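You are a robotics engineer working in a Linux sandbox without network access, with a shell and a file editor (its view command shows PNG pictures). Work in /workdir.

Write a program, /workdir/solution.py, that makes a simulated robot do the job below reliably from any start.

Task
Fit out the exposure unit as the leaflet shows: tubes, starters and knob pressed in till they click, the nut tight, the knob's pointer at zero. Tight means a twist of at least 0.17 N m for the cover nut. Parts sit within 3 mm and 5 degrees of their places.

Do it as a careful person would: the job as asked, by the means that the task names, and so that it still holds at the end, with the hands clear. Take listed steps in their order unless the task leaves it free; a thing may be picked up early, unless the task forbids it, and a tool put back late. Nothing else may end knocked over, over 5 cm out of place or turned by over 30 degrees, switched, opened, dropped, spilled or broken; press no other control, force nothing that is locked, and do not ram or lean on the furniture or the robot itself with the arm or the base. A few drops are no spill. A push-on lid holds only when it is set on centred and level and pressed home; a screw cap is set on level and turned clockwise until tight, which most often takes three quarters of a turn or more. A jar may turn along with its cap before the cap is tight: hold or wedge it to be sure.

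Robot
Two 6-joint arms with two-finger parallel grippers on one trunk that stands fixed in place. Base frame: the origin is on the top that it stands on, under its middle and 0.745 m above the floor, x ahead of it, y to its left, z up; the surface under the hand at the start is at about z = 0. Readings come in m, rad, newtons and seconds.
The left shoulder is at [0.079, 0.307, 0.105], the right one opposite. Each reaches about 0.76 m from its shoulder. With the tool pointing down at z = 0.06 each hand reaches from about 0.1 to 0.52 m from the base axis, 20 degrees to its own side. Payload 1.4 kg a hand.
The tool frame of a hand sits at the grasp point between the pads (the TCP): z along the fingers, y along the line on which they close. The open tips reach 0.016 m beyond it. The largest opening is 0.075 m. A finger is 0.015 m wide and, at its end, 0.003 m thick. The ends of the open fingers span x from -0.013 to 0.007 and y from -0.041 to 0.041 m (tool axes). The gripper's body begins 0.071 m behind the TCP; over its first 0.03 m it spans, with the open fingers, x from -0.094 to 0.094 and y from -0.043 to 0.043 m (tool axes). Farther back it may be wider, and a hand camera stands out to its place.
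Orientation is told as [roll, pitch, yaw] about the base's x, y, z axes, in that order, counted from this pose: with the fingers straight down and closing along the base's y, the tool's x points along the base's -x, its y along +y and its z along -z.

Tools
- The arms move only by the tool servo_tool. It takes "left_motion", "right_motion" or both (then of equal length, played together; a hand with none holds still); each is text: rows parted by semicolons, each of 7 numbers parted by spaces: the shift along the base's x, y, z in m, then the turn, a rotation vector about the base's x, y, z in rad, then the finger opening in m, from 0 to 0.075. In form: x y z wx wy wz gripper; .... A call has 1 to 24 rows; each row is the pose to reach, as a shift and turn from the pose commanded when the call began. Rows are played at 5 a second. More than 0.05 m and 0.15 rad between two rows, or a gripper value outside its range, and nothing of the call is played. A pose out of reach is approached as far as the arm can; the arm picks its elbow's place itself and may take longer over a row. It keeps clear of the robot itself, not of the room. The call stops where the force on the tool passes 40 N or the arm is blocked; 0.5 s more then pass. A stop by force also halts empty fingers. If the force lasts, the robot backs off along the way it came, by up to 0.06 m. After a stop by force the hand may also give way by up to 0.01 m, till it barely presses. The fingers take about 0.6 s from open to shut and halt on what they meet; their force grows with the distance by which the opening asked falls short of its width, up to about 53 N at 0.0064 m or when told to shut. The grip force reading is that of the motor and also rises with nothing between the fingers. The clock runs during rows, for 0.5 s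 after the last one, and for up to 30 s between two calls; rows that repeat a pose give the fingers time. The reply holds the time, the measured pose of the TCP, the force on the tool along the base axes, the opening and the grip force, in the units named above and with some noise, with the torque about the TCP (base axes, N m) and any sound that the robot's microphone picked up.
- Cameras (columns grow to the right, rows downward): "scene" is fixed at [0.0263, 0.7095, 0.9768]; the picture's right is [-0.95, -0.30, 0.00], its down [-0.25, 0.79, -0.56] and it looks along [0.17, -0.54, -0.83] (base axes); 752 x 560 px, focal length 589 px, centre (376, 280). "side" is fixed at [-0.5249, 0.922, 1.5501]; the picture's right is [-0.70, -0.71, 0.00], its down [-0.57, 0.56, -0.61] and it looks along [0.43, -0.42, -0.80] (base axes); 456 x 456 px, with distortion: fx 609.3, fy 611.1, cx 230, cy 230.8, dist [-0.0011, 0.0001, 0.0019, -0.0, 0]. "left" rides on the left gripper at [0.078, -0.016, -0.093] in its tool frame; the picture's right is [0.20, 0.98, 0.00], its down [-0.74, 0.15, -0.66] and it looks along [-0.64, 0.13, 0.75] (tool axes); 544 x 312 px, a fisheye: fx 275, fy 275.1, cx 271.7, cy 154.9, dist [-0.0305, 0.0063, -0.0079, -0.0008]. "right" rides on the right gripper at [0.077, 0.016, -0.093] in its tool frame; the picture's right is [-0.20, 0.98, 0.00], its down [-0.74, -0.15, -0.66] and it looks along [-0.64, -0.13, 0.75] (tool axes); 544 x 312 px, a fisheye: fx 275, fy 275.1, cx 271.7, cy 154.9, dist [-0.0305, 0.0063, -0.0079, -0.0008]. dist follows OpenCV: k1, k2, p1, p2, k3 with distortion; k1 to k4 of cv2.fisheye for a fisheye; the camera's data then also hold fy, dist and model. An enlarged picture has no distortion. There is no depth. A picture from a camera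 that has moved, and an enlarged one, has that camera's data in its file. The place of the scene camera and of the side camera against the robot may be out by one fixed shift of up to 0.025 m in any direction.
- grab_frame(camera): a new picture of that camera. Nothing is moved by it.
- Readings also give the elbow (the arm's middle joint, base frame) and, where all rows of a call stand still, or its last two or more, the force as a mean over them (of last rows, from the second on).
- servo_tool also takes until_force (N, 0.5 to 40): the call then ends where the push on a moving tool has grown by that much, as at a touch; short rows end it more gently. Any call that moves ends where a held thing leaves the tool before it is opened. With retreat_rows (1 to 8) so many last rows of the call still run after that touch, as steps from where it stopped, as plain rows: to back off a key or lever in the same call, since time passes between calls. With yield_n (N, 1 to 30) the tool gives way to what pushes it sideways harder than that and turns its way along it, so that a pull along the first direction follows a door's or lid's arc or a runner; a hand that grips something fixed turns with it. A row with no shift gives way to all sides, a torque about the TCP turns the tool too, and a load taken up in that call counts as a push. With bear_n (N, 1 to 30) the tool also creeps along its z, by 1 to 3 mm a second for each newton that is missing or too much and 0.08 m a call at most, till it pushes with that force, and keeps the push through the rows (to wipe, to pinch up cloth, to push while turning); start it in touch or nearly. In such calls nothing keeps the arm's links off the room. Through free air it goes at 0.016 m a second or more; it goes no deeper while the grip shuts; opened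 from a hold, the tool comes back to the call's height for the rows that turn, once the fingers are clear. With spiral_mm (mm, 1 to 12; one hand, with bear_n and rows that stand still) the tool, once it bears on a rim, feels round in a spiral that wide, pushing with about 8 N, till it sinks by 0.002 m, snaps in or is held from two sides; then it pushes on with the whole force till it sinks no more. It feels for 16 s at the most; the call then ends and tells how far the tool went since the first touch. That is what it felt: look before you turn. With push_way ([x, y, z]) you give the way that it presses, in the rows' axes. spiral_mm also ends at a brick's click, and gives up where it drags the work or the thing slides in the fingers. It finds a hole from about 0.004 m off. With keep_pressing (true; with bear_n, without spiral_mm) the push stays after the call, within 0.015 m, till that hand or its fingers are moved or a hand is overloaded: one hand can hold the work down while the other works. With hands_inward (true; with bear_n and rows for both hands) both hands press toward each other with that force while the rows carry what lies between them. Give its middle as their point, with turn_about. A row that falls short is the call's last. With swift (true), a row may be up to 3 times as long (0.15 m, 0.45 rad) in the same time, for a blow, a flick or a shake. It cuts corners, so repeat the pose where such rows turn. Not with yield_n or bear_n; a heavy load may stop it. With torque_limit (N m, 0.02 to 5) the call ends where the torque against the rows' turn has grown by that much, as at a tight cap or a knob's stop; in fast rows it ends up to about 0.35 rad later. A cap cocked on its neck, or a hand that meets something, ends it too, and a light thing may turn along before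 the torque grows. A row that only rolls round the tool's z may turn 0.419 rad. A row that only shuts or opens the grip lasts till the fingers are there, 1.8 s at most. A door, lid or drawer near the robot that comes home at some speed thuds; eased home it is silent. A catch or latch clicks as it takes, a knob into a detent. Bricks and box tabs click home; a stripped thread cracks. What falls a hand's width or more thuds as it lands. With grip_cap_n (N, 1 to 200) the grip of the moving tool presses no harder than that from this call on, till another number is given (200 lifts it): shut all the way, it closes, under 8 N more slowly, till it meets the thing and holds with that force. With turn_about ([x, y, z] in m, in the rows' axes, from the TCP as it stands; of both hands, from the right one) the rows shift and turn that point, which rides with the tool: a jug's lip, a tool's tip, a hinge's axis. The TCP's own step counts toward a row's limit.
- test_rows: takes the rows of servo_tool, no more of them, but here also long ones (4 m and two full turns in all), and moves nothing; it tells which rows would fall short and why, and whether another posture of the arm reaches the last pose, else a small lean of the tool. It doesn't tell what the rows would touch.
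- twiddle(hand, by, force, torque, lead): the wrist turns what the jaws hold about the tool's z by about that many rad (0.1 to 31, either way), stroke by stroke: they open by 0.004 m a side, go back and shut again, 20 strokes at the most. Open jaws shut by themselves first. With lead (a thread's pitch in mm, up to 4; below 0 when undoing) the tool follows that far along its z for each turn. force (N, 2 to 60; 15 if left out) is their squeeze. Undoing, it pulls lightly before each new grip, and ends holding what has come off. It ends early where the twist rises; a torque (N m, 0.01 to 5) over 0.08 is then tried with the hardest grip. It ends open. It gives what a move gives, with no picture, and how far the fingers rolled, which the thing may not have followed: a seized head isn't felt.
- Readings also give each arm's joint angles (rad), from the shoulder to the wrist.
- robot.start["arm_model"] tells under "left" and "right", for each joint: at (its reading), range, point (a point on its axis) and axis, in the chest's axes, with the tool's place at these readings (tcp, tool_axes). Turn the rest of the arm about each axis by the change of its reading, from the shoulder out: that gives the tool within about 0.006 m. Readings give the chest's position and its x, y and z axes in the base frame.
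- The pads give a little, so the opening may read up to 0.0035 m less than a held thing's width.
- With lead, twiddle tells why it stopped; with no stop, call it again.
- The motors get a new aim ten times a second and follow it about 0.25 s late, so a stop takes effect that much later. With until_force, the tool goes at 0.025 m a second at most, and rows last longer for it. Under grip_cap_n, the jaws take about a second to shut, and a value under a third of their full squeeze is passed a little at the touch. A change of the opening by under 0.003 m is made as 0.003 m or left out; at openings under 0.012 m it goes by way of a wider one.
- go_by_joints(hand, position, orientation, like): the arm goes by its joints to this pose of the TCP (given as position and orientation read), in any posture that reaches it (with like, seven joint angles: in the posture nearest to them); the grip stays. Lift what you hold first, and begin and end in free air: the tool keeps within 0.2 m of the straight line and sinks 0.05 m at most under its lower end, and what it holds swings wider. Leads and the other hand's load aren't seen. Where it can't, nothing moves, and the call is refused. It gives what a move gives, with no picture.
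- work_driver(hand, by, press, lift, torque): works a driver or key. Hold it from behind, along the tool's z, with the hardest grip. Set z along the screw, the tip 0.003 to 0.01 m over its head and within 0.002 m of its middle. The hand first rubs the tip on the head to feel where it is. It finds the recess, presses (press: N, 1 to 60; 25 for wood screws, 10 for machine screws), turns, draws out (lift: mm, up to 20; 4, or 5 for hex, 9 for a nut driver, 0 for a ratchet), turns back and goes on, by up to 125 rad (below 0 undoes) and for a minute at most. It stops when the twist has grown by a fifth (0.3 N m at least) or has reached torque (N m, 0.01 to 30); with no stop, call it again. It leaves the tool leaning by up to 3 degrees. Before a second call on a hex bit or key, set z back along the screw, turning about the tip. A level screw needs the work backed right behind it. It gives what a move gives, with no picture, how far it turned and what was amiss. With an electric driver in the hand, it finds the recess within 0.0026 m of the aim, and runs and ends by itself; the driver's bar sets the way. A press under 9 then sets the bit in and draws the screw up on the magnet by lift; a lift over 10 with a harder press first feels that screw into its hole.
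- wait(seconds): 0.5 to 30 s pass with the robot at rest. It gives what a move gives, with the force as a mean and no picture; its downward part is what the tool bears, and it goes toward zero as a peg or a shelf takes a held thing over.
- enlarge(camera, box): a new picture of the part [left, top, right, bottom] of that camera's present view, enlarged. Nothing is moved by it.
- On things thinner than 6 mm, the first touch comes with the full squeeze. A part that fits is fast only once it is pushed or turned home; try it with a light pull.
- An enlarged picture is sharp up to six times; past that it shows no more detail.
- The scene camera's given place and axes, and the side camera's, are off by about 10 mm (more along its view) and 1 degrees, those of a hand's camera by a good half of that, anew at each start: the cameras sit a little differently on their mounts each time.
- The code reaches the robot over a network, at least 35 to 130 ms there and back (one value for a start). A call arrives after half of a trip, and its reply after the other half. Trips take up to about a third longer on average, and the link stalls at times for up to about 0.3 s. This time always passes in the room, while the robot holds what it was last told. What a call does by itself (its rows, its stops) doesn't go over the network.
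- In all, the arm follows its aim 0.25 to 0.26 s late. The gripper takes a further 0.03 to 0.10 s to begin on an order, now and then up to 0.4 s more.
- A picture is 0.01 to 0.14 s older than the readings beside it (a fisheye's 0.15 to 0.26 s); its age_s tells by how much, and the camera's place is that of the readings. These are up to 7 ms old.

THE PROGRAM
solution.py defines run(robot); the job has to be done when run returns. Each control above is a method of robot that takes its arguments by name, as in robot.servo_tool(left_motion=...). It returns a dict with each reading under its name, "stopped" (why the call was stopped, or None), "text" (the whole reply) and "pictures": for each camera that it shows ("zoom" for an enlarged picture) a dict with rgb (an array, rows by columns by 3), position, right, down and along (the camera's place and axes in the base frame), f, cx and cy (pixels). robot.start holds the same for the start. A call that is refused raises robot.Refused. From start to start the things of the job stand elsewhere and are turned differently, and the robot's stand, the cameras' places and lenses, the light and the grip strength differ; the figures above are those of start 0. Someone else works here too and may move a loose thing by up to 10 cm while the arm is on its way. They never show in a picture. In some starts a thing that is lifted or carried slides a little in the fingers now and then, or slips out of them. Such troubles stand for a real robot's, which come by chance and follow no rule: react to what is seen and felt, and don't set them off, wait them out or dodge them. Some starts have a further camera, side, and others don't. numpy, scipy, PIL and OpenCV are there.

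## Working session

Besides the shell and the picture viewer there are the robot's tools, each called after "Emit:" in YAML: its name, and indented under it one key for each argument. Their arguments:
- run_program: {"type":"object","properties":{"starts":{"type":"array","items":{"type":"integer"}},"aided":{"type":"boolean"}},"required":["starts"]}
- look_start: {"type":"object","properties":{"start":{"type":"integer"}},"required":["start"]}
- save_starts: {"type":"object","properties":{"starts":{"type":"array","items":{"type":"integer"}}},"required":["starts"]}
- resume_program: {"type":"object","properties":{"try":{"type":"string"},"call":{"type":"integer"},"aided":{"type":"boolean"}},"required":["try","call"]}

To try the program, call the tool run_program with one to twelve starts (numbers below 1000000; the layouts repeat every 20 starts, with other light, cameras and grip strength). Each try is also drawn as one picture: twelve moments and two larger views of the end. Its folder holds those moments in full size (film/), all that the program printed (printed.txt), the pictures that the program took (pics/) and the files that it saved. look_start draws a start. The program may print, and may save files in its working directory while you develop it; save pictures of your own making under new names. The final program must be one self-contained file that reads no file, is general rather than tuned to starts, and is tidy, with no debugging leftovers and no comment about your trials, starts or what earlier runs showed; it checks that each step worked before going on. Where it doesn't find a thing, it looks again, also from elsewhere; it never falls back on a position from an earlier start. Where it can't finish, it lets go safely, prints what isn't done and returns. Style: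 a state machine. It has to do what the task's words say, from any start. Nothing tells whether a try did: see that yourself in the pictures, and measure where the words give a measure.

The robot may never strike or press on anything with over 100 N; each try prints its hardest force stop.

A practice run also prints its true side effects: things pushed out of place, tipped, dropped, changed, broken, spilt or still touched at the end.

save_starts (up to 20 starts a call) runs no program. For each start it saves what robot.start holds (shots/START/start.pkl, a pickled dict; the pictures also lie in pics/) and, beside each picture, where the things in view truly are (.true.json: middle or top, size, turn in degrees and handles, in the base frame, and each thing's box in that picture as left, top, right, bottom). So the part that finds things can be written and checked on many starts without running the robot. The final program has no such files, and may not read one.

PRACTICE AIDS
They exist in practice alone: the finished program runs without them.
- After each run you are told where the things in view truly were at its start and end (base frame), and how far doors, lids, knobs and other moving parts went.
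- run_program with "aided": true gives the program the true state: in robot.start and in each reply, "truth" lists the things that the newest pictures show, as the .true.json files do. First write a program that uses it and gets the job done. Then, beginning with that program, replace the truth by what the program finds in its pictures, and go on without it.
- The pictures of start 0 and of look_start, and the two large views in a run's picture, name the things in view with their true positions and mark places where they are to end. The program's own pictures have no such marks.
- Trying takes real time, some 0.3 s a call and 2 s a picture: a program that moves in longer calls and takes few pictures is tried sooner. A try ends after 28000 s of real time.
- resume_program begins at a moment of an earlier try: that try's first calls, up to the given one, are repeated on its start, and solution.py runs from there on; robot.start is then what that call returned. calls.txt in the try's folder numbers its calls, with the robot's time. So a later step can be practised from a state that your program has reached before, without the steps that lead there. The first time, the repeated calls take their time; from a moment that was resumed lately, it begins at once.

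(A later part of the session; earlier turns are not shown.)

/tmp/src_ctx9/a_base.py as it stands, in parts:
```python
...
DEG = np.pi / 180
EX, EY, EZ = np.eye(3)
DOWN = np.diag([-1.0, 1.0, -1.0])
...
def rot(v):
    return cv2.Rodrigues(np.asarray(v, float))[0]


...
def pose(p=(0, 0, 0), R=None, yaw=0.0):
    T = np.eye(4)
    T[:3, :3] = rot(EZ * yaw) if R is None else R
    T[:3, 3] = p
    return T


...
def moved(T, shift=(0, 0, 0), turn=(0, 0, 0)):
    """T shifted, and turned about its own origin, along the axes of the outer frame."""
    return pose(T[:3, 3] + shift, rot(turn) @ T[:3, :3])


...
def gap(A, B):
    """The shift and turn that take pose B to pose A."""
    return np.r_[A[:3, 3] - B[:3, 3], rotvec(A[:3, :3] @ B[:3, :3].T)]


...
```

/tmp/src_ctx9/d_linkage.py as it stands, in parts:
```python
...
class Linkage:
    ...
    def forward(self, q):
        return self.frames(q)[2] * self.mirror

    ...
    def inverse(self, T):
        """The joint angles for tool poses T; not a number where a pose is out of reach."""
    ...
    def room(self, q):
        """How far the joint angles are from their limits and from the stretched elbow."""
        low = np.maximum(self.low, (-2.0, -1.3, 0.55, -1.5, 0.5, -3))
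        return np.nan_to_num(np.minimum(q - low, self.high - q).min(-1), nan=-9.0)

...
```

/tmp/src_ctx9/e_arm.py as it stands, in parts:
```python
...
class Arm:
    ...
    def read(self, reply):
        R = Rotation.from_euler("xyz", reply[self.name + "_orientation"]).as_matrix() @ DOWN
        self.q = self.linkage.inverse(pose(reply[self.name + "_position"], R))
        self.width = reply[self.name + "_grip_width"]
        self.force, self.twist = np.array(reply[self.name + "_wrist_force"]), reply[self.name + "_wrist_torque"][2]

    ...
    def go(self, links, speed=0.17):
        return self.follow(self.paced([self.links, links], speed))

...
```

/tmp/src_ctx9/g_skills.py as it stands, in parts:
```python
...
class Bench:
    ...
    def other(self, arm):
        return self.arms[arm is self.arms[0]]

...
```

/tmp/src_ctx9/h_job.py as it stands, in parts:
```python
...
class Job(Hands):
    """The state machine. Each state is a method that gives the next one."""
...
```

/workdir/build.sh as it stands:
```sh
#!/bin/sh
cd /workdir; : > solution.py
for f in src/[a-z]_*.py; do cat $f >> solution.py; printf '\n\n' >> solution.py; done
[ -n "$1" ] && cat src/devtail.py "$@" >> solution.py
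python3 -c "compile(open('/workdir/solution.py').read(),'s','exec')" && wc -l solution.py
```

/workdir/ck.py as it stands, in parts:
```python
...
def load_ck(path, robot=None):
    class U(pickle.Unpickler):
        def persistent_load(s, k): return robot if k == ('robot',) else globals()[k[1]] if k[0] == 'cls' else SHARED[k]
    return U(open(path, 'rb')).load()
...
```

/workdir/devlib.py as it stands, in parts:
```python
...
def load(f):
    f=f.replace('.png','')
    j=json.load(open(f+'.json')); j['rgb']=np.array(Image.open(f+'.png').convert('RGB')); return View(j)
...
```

View /tmp/a.png

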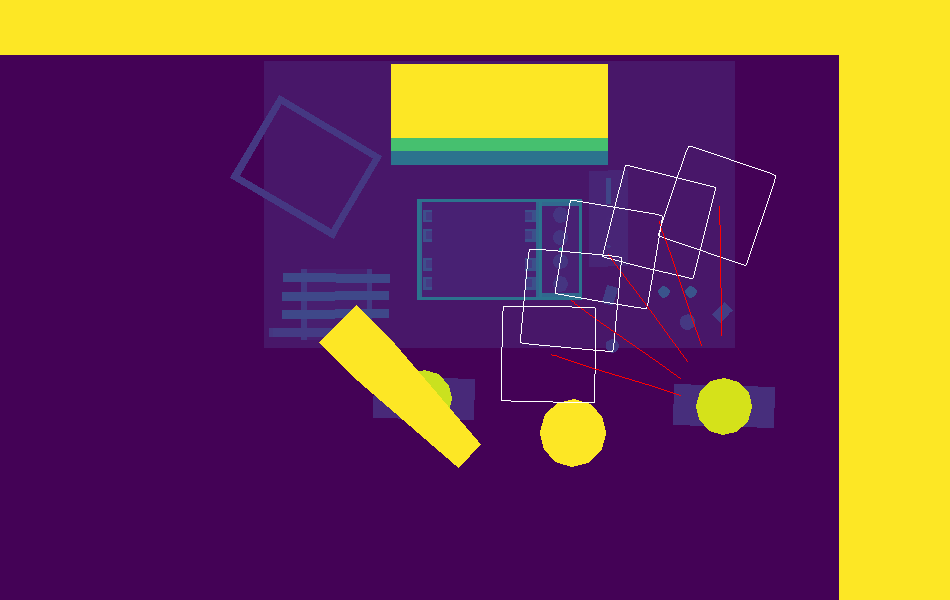

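```bash
cd /workdir; awk -F'[][]' '$2>=470' runs/015_start51/log.txt | grep -v -E "fingers|LOOK" | cut -c1-210 | sed -n 1,120p; tail -5 runs/015_start51/printed.txt
```

```text
[472] STATE check t 1067 cpu 164
[473]   fit f0473_130_unit sup 0.73 n 557 moved (0.9 0.2 0.3)(0.1 -0.1 -0.1) pri (1.4 1.3 0.5) post (0.4 0.2 0.3)
[474]   fit f0474_131_starter sup 0.64 n 141 moved (0.7 0.0 -0.8)(-0.3 -1.2 0.0) pri (3.0 3.0 3.0) post (0.3 0.1 0.3)
[474]  RESULT starter truth-est (-0.0 0.0 0.5) yaw -45.0 tilt 0
[474] STATE choose t 1067 cpu 164
[474] STATE fetch t 1067 cpu 170 starter right cost 6.7 (-46.5 -444.7 10.6) -> (-82.8 -417.4 18.2) grip (-8.8 0.0 16.6) z [-0.0377  0.7184 -0.6947]
[479]   fit f0479_132_starter sup 0.68 n 156 moved (38.3 30.0 2.8)(-0.2 1.0 2.0) pri (12.2 5.6 3.3) post (0.7 0.3 0.3)
[481]   slide right (41.9 25.9 -26.9)(-0.1 1.1 1.7) left (-0.5 0.8 -0.5)(0.3 0.2 0.5) F [-2.  -1.6 -0.4]
[482]   fit f0482_133_starter sup 0.69 n 178 moved (2.8 2.5 -0.1)(0.0 -0.0 -0.2) pri (4.2 3.2 1.3) post (0.3 0.1 0.1)
[483]   slide right (2.3 3.3 -20.6)(0.3 0.2 0.2) left (0.1 1.1 -0.7)(0.0 -0.1 0.2) F [-0.2 -0.9  1.7]
[483]   home right (0.1 1.1 -0.7)(0.0 -0.1 0.2) -> (0.1 1.1 -0.7)(0.0 -0.1 0.2) in 0
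[485]   slide right (0.0 0.0 40.0)(0.0 0.0 0.0) left (-1.8 -1.3 -1.2)(-0.4 0.3 -0.2) F [-0.2  0.5 -2.5]
[486]   fit f0486_134_starter sup 0.64 n 87 moved (-0.0 -0.3 0.3)(0.1 -0.5 -0.3) pri (0.9 0.5 1.1) post (0.3 0.1 0.1)
[486]   HOLD  grip (-0.4 -0.2 0.4)(-0.3 -0.6 -0.0) truth-est (30.5 14.0 -0.9) yaw 125.0 tilt 90
[486] STATE shift t 1094 cpu 172
[490]   fit f0490_135_starter sup 0.65 n 87 moved (-0.4 -0.1 -0.4)(-0.9 0.5 0.0) pri (0.4 1.0 1.0) post (0.1 0.1 0.3)
[491]   slide right (2.2 -1.4 -22.6)(-0.1 -0.6 0.1) left (0.7 -1.0 0.2)(-0.1 0.3 -0.3) F [0.  0.5 0.7]
[492]   GROPE  F [-1.1  0.9  1.9]
[495] STATE choose t 1116 cpu 173
[495] STATE fetch t 1116 cpu 174 starter left cost 0.7 (-81.9 -418.1 17.0) -> (24.0 -122.0 25.5) grip (-3.7 0.0 18.2) z [ 0.3929 -0.1053 -0.9135]
[500]   fit f0500_136_starter sup 0.07 n 172 moved (10.5 -3.4 0.8)(-0.1 0.0 0.2) pri (4.4 4.1 1.1) post (0.7 0.4 0.8)
[500] TROUBLE Trouble('the starter is not where it was')
[500] STATE recover t 1129 cpu 175
[500] STATE take_bearings t 1129 cpu 175
[503]   fit f0503_137_unit sup 0.79 n 776 moved (-0.6 -0.4 -0.0)(-0.0 0.0 -0.1) pri (1.3 0.9 0.6) post (0.3 0.3 0.3)
[503] STATE survey t 1137 cpu 175
[508]  NOTE starter (-74.9 -421.1 17.0) up 1.00 sup 0.81 shown 1.00 truth-est (26.9 11.1 1.0) yaw -79.0 tilt 0
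[508] STATE choose t 1145 cpu 176
[508] STATE fetch t 1145 cpu 177 starter left cost 1.3 (-74.9 -421.1 17.0) -> (24.0 -122.0 25.5) grip (3.7 0.0 18.2) z [ 0.3929 -0.1053 -0.9135]
[512]   fit f0512_138_starter sup 0.10 n 170 moved (9.1 -2.7 0.8)(0.2 0.0 0.1) pri (4.3 4.1 1.3) post (0.8 0.5 0.9)
[514]   slide left (0.4 0.6 -30.5)(0.1 -0.0 -0.3) left (-1.5 4.6 -9.2)(1.6 0.7 -0.1) F [ 2.5 -5.3  0.9]
[514] TROUBLE Trouble('something holds the left hand back')
[514] STATE recover t 1160 cpu 177
[517] STATE take_bearings t 1165 cpu 178
[520]   fit f0520_139_unit sup 0.77 n 453 moved (0.2 0.7 0.1)(0.1 -0.0 -0.0) pri (1.1 1.0 0.5) post (0.3 0.4 0.4)
[520] STATE survey t 1171 cpu 178
[525]  NOTE starter (-76.0 -420.3 17.0) up 1.00 sup 0.78 shown 1.00 truth-est (28.0 10.3 1.0) yaw -79.0 tilt 0
[525] STATE choose t 1182 cpu 179
[525] STATE fetch t 1182 cpu 180 starter left cost 2.0 (-76.0 -420.3 17.0) -> (24.0 -122.0 25.5) grip (-3.7 0.0 18.2) z [ 0.3929 -0.1053 -0.9135]
[530]   fit f0530_140_starter sup 0.08 n 170 moved (6.9 -2.3 0.7)(-0.1 -0.0 0.1) pri (4.3 4.1 1.3) post (0.8 0.5 1.0)
[532]   slide left (1.5 1.0 -30.3)(0.3 -0.6 0.2) left (-2.1 4.3 -10.2)(1.9 0.9 -0.1) F [ 4.1 -5.4  1.6]
[532] TROUBLE Trouble('something holds the left hand back')
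[532] STATE recover t 1201 cpu 181
[535]   TEXT servo_tool {} None ['left hand out of reach, approached as far as the arm can: row 1 (row 1: the arm would meet the other arm; short by 0.005 m and 0.017 rad)']
[535] STATE take_bearings t 1204 cpu 181
[536]   TEXT servo_tool {} None ['left hand out of reach, approached as far as the arm can: row 1 (row 1: the arm would meet the other arm; short by 0.019 m and 0.052 rad)']
[538]   fit f0538_141_unit sup 0.00 n 0 moved (0.0 0.0 0.0)(0.0 0.0 0.0) pri (2.0 1.0 1.3) post (2.0 1.0 1.3)
[539] TROUBLE Trouble('the unit was not found')
[539] STATE recover t 1206 cpu 181
[539] STATE take_bearings t 1206 cpu 181
[540]   TEXT servo_tool {} stopped in row 9 (left hand): the force on the tool passed its limit at 40 N (the readings are from after the stop); the commanded pose is now the measured one ['stopped in row 9 (lef
[540] TROUBLE Trouble('the left arm was stopped: stopped in row 9 (left hand): the force on the tool passed its limit at 40 N (the readings are from after the stop); the commanded pose is now the measured one')
[540] STATE recover t 1209 cpu 181
[540] STATE take_bearings t 1209 cpu 181
[544]   fit f0544_142_unit sup 0.77 n 488 moved (-0.9 0.7 -0.3)(0.1 0.1 -0.0) pri (1.2 0.9 0.5) post (0.3 0.3 0.4)
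[544] STATE survey t 1217 cpu 182
[548]  NOTE starter (-75.9 -421.6 17.0) up 1.00 sup 0.82 shown 1.00 truth-est (27.9 11.6 1.0) yaw -79.0 tilt 0
[548] STATE choose t 1224 cpu 183
[548] STATE fetch t 1224 cpu 184 starter left cost 1.1 (-75.9 -421.6 17.0) -> (24.0 -122.0 25.5) grip (-3.7 0.0 18.2) z [ 0.3929 -0.1053 -0.9135]
[553]   fit f0553_143_starter sup 0.09 n 172 moved (8.3 -1.0 0.6)(0.3 -0.3 0.1) pri (4.2 4.1 1.3) post (0.8 0.4 0.9)
[555]   slide left (0.9 -0.9 -29.7)(-1.2 0.7 0.1) left (-1.8 1.0 -7.4)(0.8 0.4 -0.2) F [ 1.7 -4.7  1.7]
[556]   fit f0556_144_starter sup 0.11 n 172 moved (11.2 -3.3 1.3)(-0.0 -0.3 0.1) pri (4.2 4.1 1.3) post (0.8 0.5 0.6)
[557]   TEXT servo_tool {} None ['left hand out of reach, approached as far as the arm can: row 3 (row 3: the arm would meet the other arm; short by 0.039 m and 0.07 rad)']
[557]   slide left (-1.8 1.0 -27.4)(0.8 0.4 -0.2) left (-1.5 -3.0 -17.7)(0.3 -0.0 -0.4) F [ 2.9 -4.1  1. ]
[557] TROUBLE Trouble('something holds the left hand back')
[557] STATE recover t 1243 cpu 185
[560] STATE take_bearings t 1248 cpu 185
[563]   fit f0563_145_unit sup 0.81 n 596 moved (-1.4 0.7 -0.4)(0.1 0.2 0.1) pri (1.3 0.9 0.6) post (0.4 0.3 0.3)
[563] STATE survey t 1254 cpu 186
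[567]  NOTE starter (-77.1 -422.9 17.0) up 1.00 sup 0.82 shown 1.00 truth-est (29.1 12.9 1.0) yaw -79.0 tilt 0
[567] STATE choose t 1261 cpu 187
[567] STATE fetch t 1261 cpu 187 starter left cost 1.0 (-77.1 -422.9 17.0) -> (24.0 -122.0 25.5) grip (3.7 0.0 18.2) z [ 0.3929 -0.1053 -0.9135]
[572]   fit f0572_146_starter sup 0.00 n 0 moved (-7.3 -9.4 -1.3)(0.8 -0.6 2.1) pri (4.3 4.2 1.3) post (4.3 4.2 1.3)
[574]   slide left (2.8 5.6 -75.1)(4.3 1.4 0.0) left (-2.8 -2.3 -24.0)(0.7 1.8 -0.3) F [ 0.7 -3.1  1.3]
[574] TROUBLE Trouble('something holds the left hand back')
[574] STATE recover t 1278 cpu 188
[577] STATE take_bearings t 1284 cpu 188
[580]   fit f0580_147_unit sup 0.82 n 608 moved (-1.1 0.4 -0.2)(0.0 0.1 0.1) pri (1.3 0.9 0.6) post (0.4 0.2 0.3)
[580] STATE survey t 1290 cpu 188
[584]  NOTE starter (-66.6 -352.6 11.4) up 0.02 sup 0.81 shown 1.00 truth-est (25.6 16.6 -0.4) yaw 89.0 tilt 90
[584] STATE choose t 1299 cpu 190
[584] STATE fetch t 1299 cpu 197 starter right cost 11.9 (-111.6 -204.7 10.6) -> (-85.9 -426.1 10.7) grip (11.9 1.7 0.0) z [ 0.1357  0.031  -0.9903]
[588]   fit f0588_148_starter sup 0.27 n 140 moved (-8.7 -11.2 -0.2)(0.2 1.3 -2.0) pri (4.5 4.5 1.3) post (0.2 0.4 0.5)
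[588] TROUBLE Trouble('the starter is not where it was')
[588] STATE recover t 1317 cpu 198
[588] STATE take_bearings t 1317 cpu 198
[591]   fit f0591_149_unit sup 0.74 n 587 moved (-0.4 -0.6 -0.0)(-0.0 0.1 -0.2) pri (1.2 1.0 0.5) post (0.3 0.3 0.3)
[591] STATE survey t 1327 cpu 199
[595]  NOTE starter (-133.0 -211.8 10.6) up -0.00 sup 0.74 shown 1.00 truth-est (19.0 6.8 0.4) yaw -105.0 tilt 90
[595] STATE choose t 1336 cpu 201
[595] STATE fetch t 1336 cpu 208 starter left cost 12.0 (-133.0 -211.8 10.6) -> (-138.7 -221.8 19.6) grip (-10.6 0.0 13.0) z [ 0.8085 -0.0282 -0.5878]
[599]   fit f0599_150_starter sup 0.21 n 155 moved (4.4 10.5 0.5)(0.0 -0.1 2.9) pri (4.1 4.1 1.1) post (0.3 0.1 0.9)
[599] TROUBLE Trouble('the starter is not where it was')
[599] STATE recover t 1354 cpu 209
[599] STATE take_bearings t 1354 cpu 209
[601]   fit f0601_151_unit sup 0.77 n 453 moved (-0.3 2.0 -0.1)(0.2 0.0 0.2) pri (1.2 1.0 0.5) post (0.3 0.4 0.4)
[601] STATE survey t 1360 cpu 210
[606]  NOTE starter (-131.0 -211.8 10.6) up 0.00 sup 0.88 shown 1.00 truth-est (17.0 6.8 0.4) yaw -105.0 tilt 90
[606] STATE choose t 1371 cpu 211
[606] STATE fetch t 1371 cpu 218 starter left cost 10.8 (-131.0 -211.8 10.6) -> (-166.3 -145.7 19.6) grip (-10.6 0.0 13.0) z [ 0.7904 -0.1726 -0.5878]
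[610]   fit f0610_152_starter sup 0.25 n 161 moved (9.3 8.1 0.5)(0.0 0.0 3.5) pri (4.1 4.1 1.1) post (0.3 0.1 0.8)
[612]   slide left (2.2 -1.0 -49.1)(1.3 1.6 -0.7) left (1.5 -0.5 -26.0)(1.0 0.8 -0.3) F [ 0.  -1.1  1. ]
[612] TROUBLE Trouble('something holds the left hand back')
[612] STATE recover t 1394 cpu 219
[615]   TEXT servo_tool {} None ['left hand out of reach, approached as far as the arm can: row 4 (row 4: joint 4 at its end (1 is at the shoulder); short by 0.013 m and 0.017 rad)']
[615] STATE finish t 1398 cpu 219
Setback: the starter is not where it was.
Setback: the starter is not where it was.
Setback: something holds the left hand back.
Not fitted: starter (3), timer cover (1), nut (1), knob (1), pane (1)
calls 617 t 1404 cpu 219 mem 308
```

```bash
cd /workdir; cat > /tmp/t51.py <<'EOF'
exec(open('/workdir/ck.py').read())
job, name, st = load_ck('/workdir/runs/015_start51/ck_0508_choose.pkl')
L,R = job.arms
tr = pickle.load(open('/workdir/runs/015_start51/trace.pkl','rb'))
for i,e in enumerate(tr):
    if e['n'] in (511,513,514,515,516,517,532,533,534,535,536,537,540,541,542,555,557,558,559,560,574,575,576,577,612,613,614,615,616):
        a = L if e['name']=='left' else R
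        nx=[x for x in tr[i+1:] if x['name']==e['name']]
        T=a.linkage.forward(e['q'])
        rows=[r for r in e['kw'][e['name']+'_motion'].split(';')]
        last=np.array(rows[-1].split(),float)
        C=moved(a.linkage.forward(e['aim0']+e['brace0']),last[:3],last[3:6])
        print(e['n'],e['name'],len(rows),'T',T[:3,3],'cmd-T',gap(C,T)*1000,'F',e['force'], [l for l in e['text'].split('\n') if 'reach' in l or 'stopped' in l or 'blocked' in l])
print(tr[-1]['text'])
EOF
python3 /tmp/t51.py; grep -h -o "out of reach.*" runs/01[1345]_*/log.txt | cut -c1-200 | sort | uniq -c | sort -rn | head -20
```

```text
511 left 3 T [ 0.2943 -0.1792  0.103 ] cmd-T [  1.9907  -8.4346  -5.8275  -9.7378 -12.9337   5.2449] F [-2.1  4.1 -1.8] []
513 left 3 T [ 0.2949 -0.1805  0.1033] cmd-T [  1.21    -6.9779  -6.0182  -6.9341 -11.0992   7.2802] F [-2.4  5.2 -2.1] []
514 left 8 T [ 0.2967 -0.1845  0.0842] cmd-T [ -1.9001   2.5925   5.9204   0.9042 -19.6851 -13.0987] F [ 2.5 -5.3  0.9] []
515 left 3 T [ 0.2969 -0.1844  0.0835] cmd-T [ 0.3558 -1.1976  4.6867 -8.4396 -6.0249 -0.9632] F [-1.2  1.7 -1. ] []
516 left 3 T [ 0.2969 -0.1845  0.0836] cmd-T [ 0.3512 -1.0971  4.591  -8.4393 -6.0277 -0.9619] F [-0.7  1.5 -0.7] []
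517 left 9 T [ 0.2993 -0.181   0.129 ] cmd-T [  3.4312  -0.1471  16.761  -40.1501 -18.3136   3.6719] F [ 1.9 -5.6  2.5] []
532 left 8 T [ 0.2957 -0.1833  0.0849] cmd-T [-3.1668  1.4896  5.0924 -2.374  -6.8032  9.1469] F [ 4.1 -5.4  1.6] []
533 left 3 T [ 0.2962 -0.1832  0.0845] cmd-T [ 0.0543 -1.2035  4.3749 -8.4458 -6.0056  1.0439] F [ 0.3  0.4 -0.8] []
534 left 3 T [ 0.2962 -0.1832  0.0846] cmd-T [ 0.0538 -1.2047  4.2743 -8.4424 -6.002   1.0478] F [ 0.2  0.2 -0.4] []
535 left 9 T [ 0.2964 -0.1831  0.0844] cmd-T [ 5.7238  3.7553 35.8643 21.3385  8.3953 12.939 ] F [-1.2  2.1 -1.4] ['left hand out of reach, approached as far as the arm can: row 1 (row 1: the arm would meet the other arm; short by 0.005 m and 0.017 rad)']
536 left 20 T [ 0.2965 -0.1831  0.0844] cmd-T [  45.4046  450.8402   63.0612 -108.3081  525.3589  930.6872] F [-1.8  2.8  0. ] ['left hand out of reach, approached as far as the arm can: row 1 (row 1: the arm would meet the other arm; short by 0.019 m and 0.052 rad)']
537 left 3 T [ 0.2966 -0.1831  0.0845] cmd-T [  46.4216  450.5393   62.7437 -106.9567  522.8464  931.2326] F [-0.7  2.2 -0.9] []
540 left 23 T [ 0.3901 -0.1774  0.0424] cmd-T [ 199.8443  465.9601  184.8063 -460.3465    9.1958  796.3401] F [ 1.1 -3.6  2.5] ['stopped in row 9 (left hand): the force on the tool passed its limit at 40 N (the readings are from after the stop); the commanded pose is now the measured one']
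541 left 4 T [ 0.3928 -0.1753  0.0766] cmd-T [ -2.33    -2.61     5.73   -13.0721  11.6007 -11.9206] F [-1.   2.3 -1.3] []
542 left 24 T [0.3477 0.2561 0.1894] cmd-T [ -6.6643  -4.2614   2.0214 -31.3002  -6.5083  37.6   ] F [ 2.6 -0.1  2.6] []
555 left 8 T [ 0.2984 -0.1801  0.0822] cmd-T [  0.1987   0.0575   7.8703 -36.0988  19.464    9.3399] F [ 1.7 -4.7  1.7] []
557 left 8 T [ 0.2936 -0.1785  0.0698] cmd-T [-10.0642  -5.6828 -34.0086  11.4091  39.9676 -12.1516] F [ 2.9 -4.1  1. ] ['left hand out of reach, approached as far as the arm can: row 3 (row 3: the arm would meet the other arm; short by 0.039 m and 0.07 rad)']
558 left 6 T [ 0.2975 -0.1792  0.0932] cmd-T [ -3.3098  -0.4827 -19.4954  10.6016  14.7638  -4.9856] F [ 1.4 -1.2 -1.1] []
559 left 3 T [ 0.2975 -0.1792  0.0935] cmd-T [ -3.3058  -0.4836 -19.8     12.0342  16.1613  -4.9866] F [ 1.  -1.6 -1.1] []
560 left 9 T [ 0.3009 -0.1775  0.185 ] cmd-T [  0.8042   1.5364 -29.12     9.8657  17.7574   0.9898] F [ 2.5 -5.6  2.7] []
574 left 12 T [ 0.2979 -0.1777  0.0963] cmd-T [  2.9225   1.2214 -40.7381  44.8393  24.9705  -3.1848] F [ 0.7 -3.1  1.3] []
575 left 7 T [ 0.3011 -0.1816  0.1262] cmd-T [ -2.6933   2.9055 -25.9861  32.9498  21.7806  -2.9436] F [ 1.6 -4.   0.5] []
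576 left 3 T [ 0.3011 -0.1816  0.1263] cmd-T [ -2.69     2.9025 -26.0897  32.9454  21.7793  -2.9412] F [ 0.8 -3.   0.6] []
577 left 9 T [ 0.3033 -0.1809  0.212 ] cmd-T [  1.72     3.2625 -23.2797   7.2346  13.5583   1.7405] F [ 2.6 -5.8  2.8] []
612 left 10 T [0.2546 0.0279 0.0753] cmd-T [ -1.7065  -0.5825 -34.1522   2.8464  55.1866 -15.1252] F [ 0.  -1.1  1. ] []
613 left 6 T [0.2551 0.0293 0.0939] cmd-T [ -0.1674  -1.807  -16.7282  -0.8325  18.3857   2.1146] F [ 0.5  0.  -2.6] []
614 left 3 T [0.2552 0.0292 0.0941] cmd-T [ -0.2706  -1.7109 -16.9325  -0.8374  18.3866   2.1166] F [ 0.1  0.3 -2. ] []
615 left 9 T [0.2566 0.0278 0.1523] cmd-T [ -0.4306   3.1291   3.2075 -39.5466 -14.881   -5.9604] F [-0.8  1.3 -1.8] ['left hand out of reach, approached as far as the arm can: row 4 (row 4: joint 4 at its end (1 is at the shoulder); short by 0.013 m and 0.017 rad)']
616 left 19 T [0.1921 0.4368 0.1862] cmd-T [ -0.5645   4.4174 -11.8468   4.1759  -6.7336 -28.8966] F [ 2.  -0.4  2.4] []
t: 1403.9
left_position: [0.192, 0.4368, 0.1861]
left_orientation: [0.011, -0.37, 0.791]
left_wrist_force: [1.0, 1.2, 1.4]
left_mean force: [1.7, -0.25, 1.73]
left_wrist_torque: [-0.05, 0.01, 0.02]
left_grip_width: 0.0328
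left_grip_force: 0.0
left_joint angles: [-0.796, -0.447, 0.0, 1.922, 1.295, 1.58, -0.003]
left_elbow: [-0.0061, 0.2329, 0.343]
right_position: [0.2378, -0.297, 0.1741]
right_orientation: [0.002, -0.293, 0.017]
right_wrist_force: [-1.1, -1.3, -1.9]
right_mean force: [-0.93, -1.04, -1.97]
right_wrist_torque: [-0.01, 0.0, 0.03]
right_grip_width: 0.0749
right_grip_force: 0.1
right_joint angles: [0.014, -0.435, 0.0, 1.953, 1.328, 1.567, -0.003]
right_elbow: [-0.031, -0.301, 0.3449]
right joints allow a turn about the tool's z of: [2.269, -2.269]
chest position: [-0.0, 0.0001, 0.105]
chest axes: [[1.0, 0.0, 0.0], [0.0, 1.0, 0.0], [0.0, 0.0, 1.0]]
stops so far: 1, the hardest at 40 N
      2 out of reach, approached as far as the arm can: row 1 (row 1: the arm can't take that pose from this posture; short by 0.0 m and 0.052 rad)"]
      1 out of reach, approached as far as the arm can: row 9 (row 9: the arm would meet the robot's body; short by 0.005 m and 0.017 rad)"]
      1 out of reach, approached as far as the arm can: row 8 (row 8: joint 4 at its end (1 is at the shoulder); short by 0.003 m and 0.017 rad)']
      1 out of reach, approached as far as the arm can: row 4 (row 4: joint 4 at its end (1 is at the shoulder); short by 0.013 m and 0.017 rad)']
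      1 out of reach, approached as far as the arm can: row 3 (row 3: the arm would meet the robot's body; short by 0.015 m and 0.07 rad)"]
      1 out of reach, approached as far as the arm can: row 3 (row 3: the arm would meet the robot's body; short by 0.009 m and 0.035 rad)"]
      1 out of reach, approached as far as the arm can: row 3 (row 3: the arm would meet the other arm; short by 0.039 m and 0.07 rad)']
      1 out of reach, approached as far as the arm can: row 3 (row 3: joint 4 at its end (1 is at the shoulder); short by 0.01 m and 0.035 rad)']
      1 out of reach, approached as far as the arm can: row 3 (row 3: joint 4 at its end (1 is at the shoulder); short by 0.005 m and 0.035 rad)']
      1 out of reach, approached as far as the arm can: row 2 (row 2: the arm would meet the robot's body; short by 0.004 m and 0.052 rad)"]
      1 out of reach, approached as far as the arm can: row 2 (row 2: joint 4 at its end (1 is at the shoulder); short by 0.009 m and 0.052 rad)']
      1 out of reach, approached as far as the arm can: row 2 (row 2: joint 4 at its end (1 is at the shoulder); short by 0.009 m and 0.035 rad)']
      1 out of reach, approached as far as the arm can: row 19 (row 19: the arm would meet the other arm; short by 0.01 m and 0.017 rad)', 'the left forearm leant on something, up to 6 N']
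      1 out of reach, approached as far as the arm can: row 1 (row 1: the arm would meet the robot's body; short by 0.003 m and 0.07 rad)"]
      1 out of reach, approached as far as the arm can: row 1 (row 1: the arm would meet the robot's body; short by 0.003 m and 0.017 rad)"]
      1 out of reach, approached as far as the arm can: row 1 (row 1: the arm would meet the other arm; short by 0.019 m and 0.052 rad)']
      1 out of reach, approached as far as the arm can: row 1 (row 1: the arm would meet the other arm; short by 0.005 m and 0.017 rad)']
```

```bash
cd /workdir; cat > /tmp/tshort.py <<'EOF'
exec(open('/workdir/ck.py').read())
job, name, st = load_ck('/workdir/runs/015_start51/ck_0508_choose.pkl')
L,R = job.arms
for f in sorted(glob.glob('/workdir/runs/01[345]*/trace.pkl')):
  tr = pickle.load(open(f,'rb'))
  for i,e in enumerate(tr):
    if 'out of reach' in e['text'] or 'leant' in e['text']:
        a = L if e['name']=='left' else R
        T=a.linkage.forward(e['q'])
        rows=[r for r in e['kw'][e['name']+'_motion'].split(';')]
        last=np.array(rows[-1].split(),float)
        C=moved(a.linkage.forward(e['aim0']+e['brace0']),last[:3],last[3:6])
        print(f.split('/')[-2],e['n'],e['name'],e['held'],len(rows),'T',T[:3,3],'q',e['q'].round(2),'cmd-T',(gap(C,T)*1000).round(0),'dt %.1f'%(float(e['text'].split('t: ')[1].split()[0])-float(tr[i-1]['text'].split('t: ')[1].split()[0])), [l.split('can: ')[-1] for l in e['text'].split('\n') if 'reach' in l or 'leant' in l])
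print(L.linkage.low, L.linkage.high)
EOF
python3 /tmp/tshort.py; cat /tmp/rp.out; ls /tmp/rp
```

```text
013_start19 376 right None 23 T [0.1446 0.2209 0.2375] q [1.22 0.47 1.08 0.98 1.19 1.9 ] cmd-T [-23.  24.   6.  25.  66. -13.] dt 4.6 ['row 19 (row 19: the arm would meet the other arm; short by 0.01 m and 0.017 rad)', 'the left forearm leant on something, up to 6 N']
013_start19 378 right None 21 T [ 0.2442 -0.3085  0.1675] q [-0.06 -0.4   1.96  1.3   1.55 -0.01] cmd-T [-21.   5.  -2. -25.  35. -23.] dt 7.0 ['the left forearm leant on something, up to 5 N']
014_start31 347 left nut 6 T [0.3985 0.1134 0.0949] q [ 0.49  0.63  1.11  1.39  1.51 -0.11] cmd-T [-32.  29.  17.  98. 116.  56.] dt 1.1 ['row 3 (row 3: joint 4 at its end (1 is at the shoulder); short by 0.005 m and 0.035 rad)']
014_start31 348 left nut 6 T [0.3986 0.1133 0.0952] q [ 0.49  0.63  1.1   1.39  1.51 -0.1 ] cmd-T [-49.  36.  26. 132. 180.  76.] dt 1.0 ['row 2 (row 2: joint 4 at its end (1 is at the shoulder); short by 0.009 m and 0.035 rad)']
014_start31 349 left nut 6 T [0.3986 0.1133 0.0956] q [ 0.49  0.63  1.1   1.39  1.51 -0.1 ] cmd-T [-69.  35.  36. 119. 274.  80.] dt 0.9 ['row 2 (row 2: joint 4 at its end (1 is at the shoulder); short by 0.009 m and 0.052 rad)']
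014_start31 350 left nut 13 T [0.3984 0.1133 0.0957] q [ 0.49  0.62  1.12  1.38  1.5  -0.12] cmd-T [-88.  35.  39. 154. 340. -15.] dt 1.2 ['row 3 (row 3: joint 4 at its end (1 is at the shoulder); short by 0.01 m and 0.035 rad)']
014_start31 351 left nut 15 T [0.3974 0.1133 0.0962] q [ 0.49  0.58  1.19  1.32  1.5  -0.13] cmd-T [-111.   44.   38.  223.  443.   12.] dt 2.2 ['row 8 (row 8: joint 4 at its end (1 is at the shoulder); short by 0.003 m and 0.017 rad)']
014_start37 337 right None 9 T [ 0.165  -0.0797  0.0559] q [ 1.52 -0.11  2.3   0.97  2.4   1.65] cmd-T [-12.  -1. -27. -14.  20. -43.] dt 1.3 ["row 3 (row 3: the arm would meet the robot's body; short by 0.009 m and 0.035 rad)"]
014_start37 390 right None 3 T [ 0.1596 -0.0894  0.0194] q [ 1.68 -0.12  2.59  0.56  2.11 -1.26] cmd-T [-17.   6. -14.  51.  71. -19.] dt 0.8 ["row 1 (row 1: the arm would meet the robot's body; short by 0.003 m and 0.017 rad)"]
014_start37 391 right None 6 T [ 0.1597 -0.0894  0.0194] q [ 1.68 -0.12  2.59  0.56  2.11 -1.26] cmd-T [-19.  12. -15.  15.  74.  67.] dt 1.0 ["row 2 (row 2: the arm would meet the robot's body; short by 0.004 m and 0.052 rad)"]
014_start37 401 right nut 24 T [ 0.147  -0.1385  0.0338] q [ 1.47 -0.31  2.5   0.79  2.09  0.32] cmd-T [  14.   20.    6. -538. -117.  974.] dt 2.4 ["row 9 (row 9: the arm would meet the robot's body; short by 0.005 m and 0.017 rad)"]
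014_start37 402 right nut 14 T [ 0.1474 -0.1388  0.0338] q [ 1.47 -0.3   2.5   0.79  2.09  0.31] cmd-T [  12.   50.    7. -863. -198. 1569.] dt 0.8 ["row 1 (row 1: the arm would meet the robot's body; short by 0.003 m and 0.07 rad)"]
014_start37 404 right nut 8 T [ 0.1479 -0.1405  0.0266] q [ 1.47 -0.29  2.52  0.76  2.09  0.31] cmd-T [  14.   34.   -2. -915. -138. 1574.] dt 2.0 ["row 3 (row 3: the arm would meet the robot's body; short by 0.015 m and 0.07 rad)"]
014_start37 405 right None 24 T [ 0.1466 -0.1735  0.0196] q [ 1.27 -0.53  2.64  0.85  2.06  1.01] cmd-T [   8.   31.    8. -614.  -74. 1186.] dt 4.4 ['the right upper arm leant on something, up to 54 N']
014_start37 406 right None 3 T [ 0.1467 -0.1734  0.0194] q [ 1.27 -0.53  2.64  0.85  2.06  1.  ] cmd-T [ -0.  -0.   0.   6.   2. -12.] dt 1.2 ['the right upper arm leant on something, up to 28 N']
014_start37 407 right None 3 T [ 0.1476 -0.1777  0.0207] q [ 1.27 -0.53  2.64  0.87  2.07  1.  ] cmd-T [ -1.   4.  -1.  26.   9. -12.] dt 1.4 ['the right upper arm leant on something, up to 6 N']
014_start37 408 right None 9 T [ 0.1475 -0.1817  0.0582] q [ 1.26 -0.53  2.49  1.07  2.07  0.98] cmd-T [-0.  4. 13. 64. -9.  5.] dt 2.4 ['the right upper arm leant on something, up to 26 N']
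014_start37 409 right None 3 T [ 0.1474 -0.1812  0.0583] q [ 1.27 -0.53  2.48  1.07  2.07  0.98] cmd-T [ 0. -1. -0.  1.  0. -3.] dt 3.8 ['the right upper arm leant on something, up to 27 N']
014_start37 411 right None 9 T [ 0.1483 -0.1828  0.103 ] q [ 1.26 -0.53  2.31  1.26  2.07  0.98] cmd-T [  0.   0.   7.  27. -10.   6.] dt 2.4 ['the right upper arm leant on something, up to 12 N']
014_start37 412 right None 3 T [ 0.1483 -0.1824  0.103 ] q [ 1.26 -0.53  2.31  1.26  2.07  0.98] cmd-T [ 0. -0.  0. -0.  1. -2.] dt 3.8 ['the right upper arm leant on something, up to 13 N']
014_start37 417 right None 13 T [ 0.1547 -0.1733  0.1618] q [ 1.24 -0.52  2.07  1.41  2.07  0.97] cmd-T [ -3.  -4.  39. 234. -71.  13.] dt 2.4 ['the right forearm leant on something, up to 46 N']
014_start37 420 right None 9 T [ 0.1576 -0.1712  0.1928] q [ 1.21 -0.52  1.94  1.48  2.06  0.95] cmd-T [ -1.  -7.  20.  91. -44.  -2.] dt 2.4 ['the right forearm leant on something, up to 26 N']
014_start37 421 right None 6 T [ 0.1571 -0.1708  0.1922] q [ 1.22 -0.51  1.94  1.48  2.06  0.95] cmd-T [ 0. -0.  1.  5. -2. -1.] dt 4.3 ['the right forearm leant on something, up to 24 N']
014_start37 422 right None 3 T [ 0.1573 -0.1709  0.1922] q [ 1.22 -0.51  1.94  1.48  2.06  0.95] cmd-T [ 0. -0.  1.  5. -2. -1.] dt 1.2 ['the right forearm leant on something, up to 6 N']
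014_start37 423 right None 13 T [ 0.1627 -0.1562  0.2019] q [ 1.21 -0.51  1.91  1.43  2.05  0.94] cmd-T [ -4. -11.  44. 235. -89.   7.] dt 2.3 ['the right forearm leant on something, up to 43 N']
014_start37 426 right None 9 T [ 0.1645 -0.1539  0.2353] q [ 1.19 -0.5   1.77  1.48  2.03  0.92] cmd-T [ -3.  -7.  17.  77. -29.  -1.] dt 2.4 ['the right forearm leant on something, up to 21 N']
015_start51 535 left None 9 T [ 0.2964 -0.1831  0.0844] q [1.12 0.8  0.91 0.93 1.67 0.28] cmd-T [ 6.  4. 36. 21.  8. 13.] dt 0.8 ['row 1 (row 1: the arm would meet the other arm; short by 0.005 m and 0.017 rad)']
015_start51 536 left None 20 T [ 0.2965 -0.1831  0.0844] q [1.12 0.8  0.91 0.93 1.67 0.28] cmd-T [  45.  451.   63. -108.  525.  931.] dt 1.0 ['row 1 (row 1: the arm would meet the other arm; short by 0.019 m and 0.052 rad)']
015_start51 557 left None 8 T [ 0.2936 -0.1785  0.0698] q [1.12 0.81 0.94 0.93 1.66 0.29] cmd-T [-10.  -6. -34.  11.  40. -12.] dt 1.9 ['row 3 (row 3: the arm would meet the other arm; short by 0.039 m and 0.07 rad)']
015_start51 615 left None 9 T [0.2566 0.0278 0.1523] q [0.81 0.43 1.22 1.52 1.41 0.43] cmd-T [ -0.   3.   3. -40. -15.  -6.] dt 1.4 ['row 4 (row 4: joint 4 at its end (1 is at the shoulder); short by 0.013 m and 0.017 rad)']
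[-2.5831 -1.5359  0.0349 -1.5359  0.0349 -2.0595] [3.0194 2.0595 3.0543 1.5359 3.1067 2.0595]
differs from 10
Setback: the fingers missed the reflector.
Setback: the right arm was stopped: stopped in row 6 (right hand): the held thing left the tool; the commanded pose is now the measured one.
Setback: something is under the right hand.
DIVERGED 88 servo_tool
015_start50
015_start57
015_start58
```

```bash
cd /workdir; cat > expG.py <<'EOF'
def run(robot):
    job = Job(robot); out = []
    for arm in job.arms: arm.go(arm.parked)
    rng = np.random.default_rng(0)
    for arm in job.arms:
        start = arm.linkage.forward(arm.aim + arm.brace); n = 0
        while n < 330:
            zone = n % 3
            p = rng.uniform(*[((0.02, -0.2, 0.01), (0.16, 0.2, 0.16)), ((0.15, 0.2, 0.01), (0.4, 0.42, 0.16)), ((0.08, -0.42, 0.01), (0.22, -0.1, 0.12))][zone]) * (1, -arm.side, 1)
            tilt = rng.uniform(0, 50) * DEG; a = rng.uniform(0, 2 * np.pi)
            T = pose(p, rot(tilt * np.array([np.cos(a), np.sin(a), 0])) @ rot(EZ * rng.uniform(-np.pi, np.pi)) @ DOWN)
            q = arm.linkage.inverse(T)
            if not arm.linkage.room(q) > 0.05: continue
            mid = arm.linkage.inverse(pose((0.33, 0.0 if zone < 2 else 0.3 * arm.side, p[2] + 0.03), T[:3, :3]))
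            if not arm.linkage.room(mid) > 0.05: continue
            path = np.vstack([np.linspace(arm.aim, mid, 5)[1:], np.linspace(mid, q, 21)[1:]])
            rows = [(*gap(X, start), 0.075) for X in arm.linkage.forward(path)]
            text = "; ".join(" ".join(f"{value:.5f}" for value in row) for row in rows)
            try: r = robot.test_rows(**{arm.name + "_motion": text})['text']
            except robot.Refused as e: r = 'REFUSED ' + str(e)
            out.append((arm.name, path, r, job.other(arm).q.copy())); n += 1
            if n < 4: print(r[:700])
    pickle.dump(out, open('rows.pkl', 'wb'))
EOF
./build.sh expG.py
```

```text
2119 solution.py
```

Emit:
run_program:
  starts: [0]

```text
start 0: the program ran to its end; ended at 85 s after 662 calls; force stops 0; side effects: none; picture: runs/017_start0/film.png
truly, at the start (base frame, m): reflector middle [0.472, -0.3, 0.021], turned -106.0 degrees; timer cover middle [0.39, -0.117, 0.022], turned -90.0 degrees; framed pane middle [0.506, 0.464, 0.018], turned -87.0 degrees; cover nut middle [0.177, -0.223, 0.017], turned 39.0 degrees; timer knob middle [0.198, -0.288, 0.018], turned -22.0 degrees; ultraviolet tube middle [0.166, 0.425, 0.028], turned -90.0 degrees; lamp starter middle [0.289, -0.208, 0.02], turned -168.0 degrees; ultraviolet tube middle [0.202, 0.425, 0.028], turned -90.0 degrees; lamp starter middle [0.245, -0.229, 0.027], turned -90.0 degrees; ultraviolet tube middle [0.238, 0.425, 0.028], turned -90.0 degrees; lamp starter middle [0.248, -0.268, 0.02], turned -114.0 degrees; ultraviolet tube middle [0.274, 0.425, 0.028], turned -90.0 degrees; lamp starter middle [0.233, -0.361, 0.02], turned 162.0 degrees; tube rest middle [0.22, 0.425, 0.018], turned -90.0 degrees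; exposure unit job board middle [0.42, 0.1, 0.005], turned -90.0 degrees; exposure unit middle [0.33, 0.1, 0.042], turned -90.0 degrees
truly, at the end (base frame, m): reflector middle [0.472, -0.3, 0.021], turned -106.0 degrees; timer cover middle [0.39, -0.117, 0.022], turned -90.0 degrees; framed pane middle [0.506, 0.464, 0.018], turned -87.0 degrees; cover nut middle [0.177, -0.223, 0.017], turned 39.0 degrees; timer knob middle [0.198, -0.288, 0.018], turned -22.0 degrees; ultraviolet tube middle [0.166, 0.425, 0.028], turned -90.0 degrees; lamp starter middle [0.289, -0.208, 0.02], turned -168.0 degrees; ultraviolet tube middle [0.202, 0.425, 0.028], turned -90.0 degrees; lamp starter middle [0.245, -0.229, 0.027], turned -90.0 degrees; ultraviolet tube middle [0.238, 0.425, 0.028], turned -90.0 degrees; lamp starter middle [0.248, -0.268, 0.02], turned -114.0 degrees; ultraviolet tube middle [0.274, 0.425, 0.028], turned -90.0 degrees; lamp starter middle [0.233, -0.361, 0.02], turned 162.0 degrees; tube rest middle [0.22, 0.425, 0.018], turned -90.0 degrees; exposure unit middle [0.33, 0.1, 0.042], turned -90.0 degrees
every row is in reach
every row is in reach
every row is in reach
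right hand would fall short: row 23, 24 (row 23: the arm would meet the robot's body; short by 0.013 m and 0.0 rad; no clear posture reaches the last pose from here; it does with the tool turned by [0.052, 0.244, 0.052] rad about the base axes)
every row is in reach
right hand would fall short: row 20, 21, 22, 23, 24 (row 20: the arm would meet the robot's body; short by 0.013 m and 0.0 rad; no clear posture reaches the last pose from here)
```

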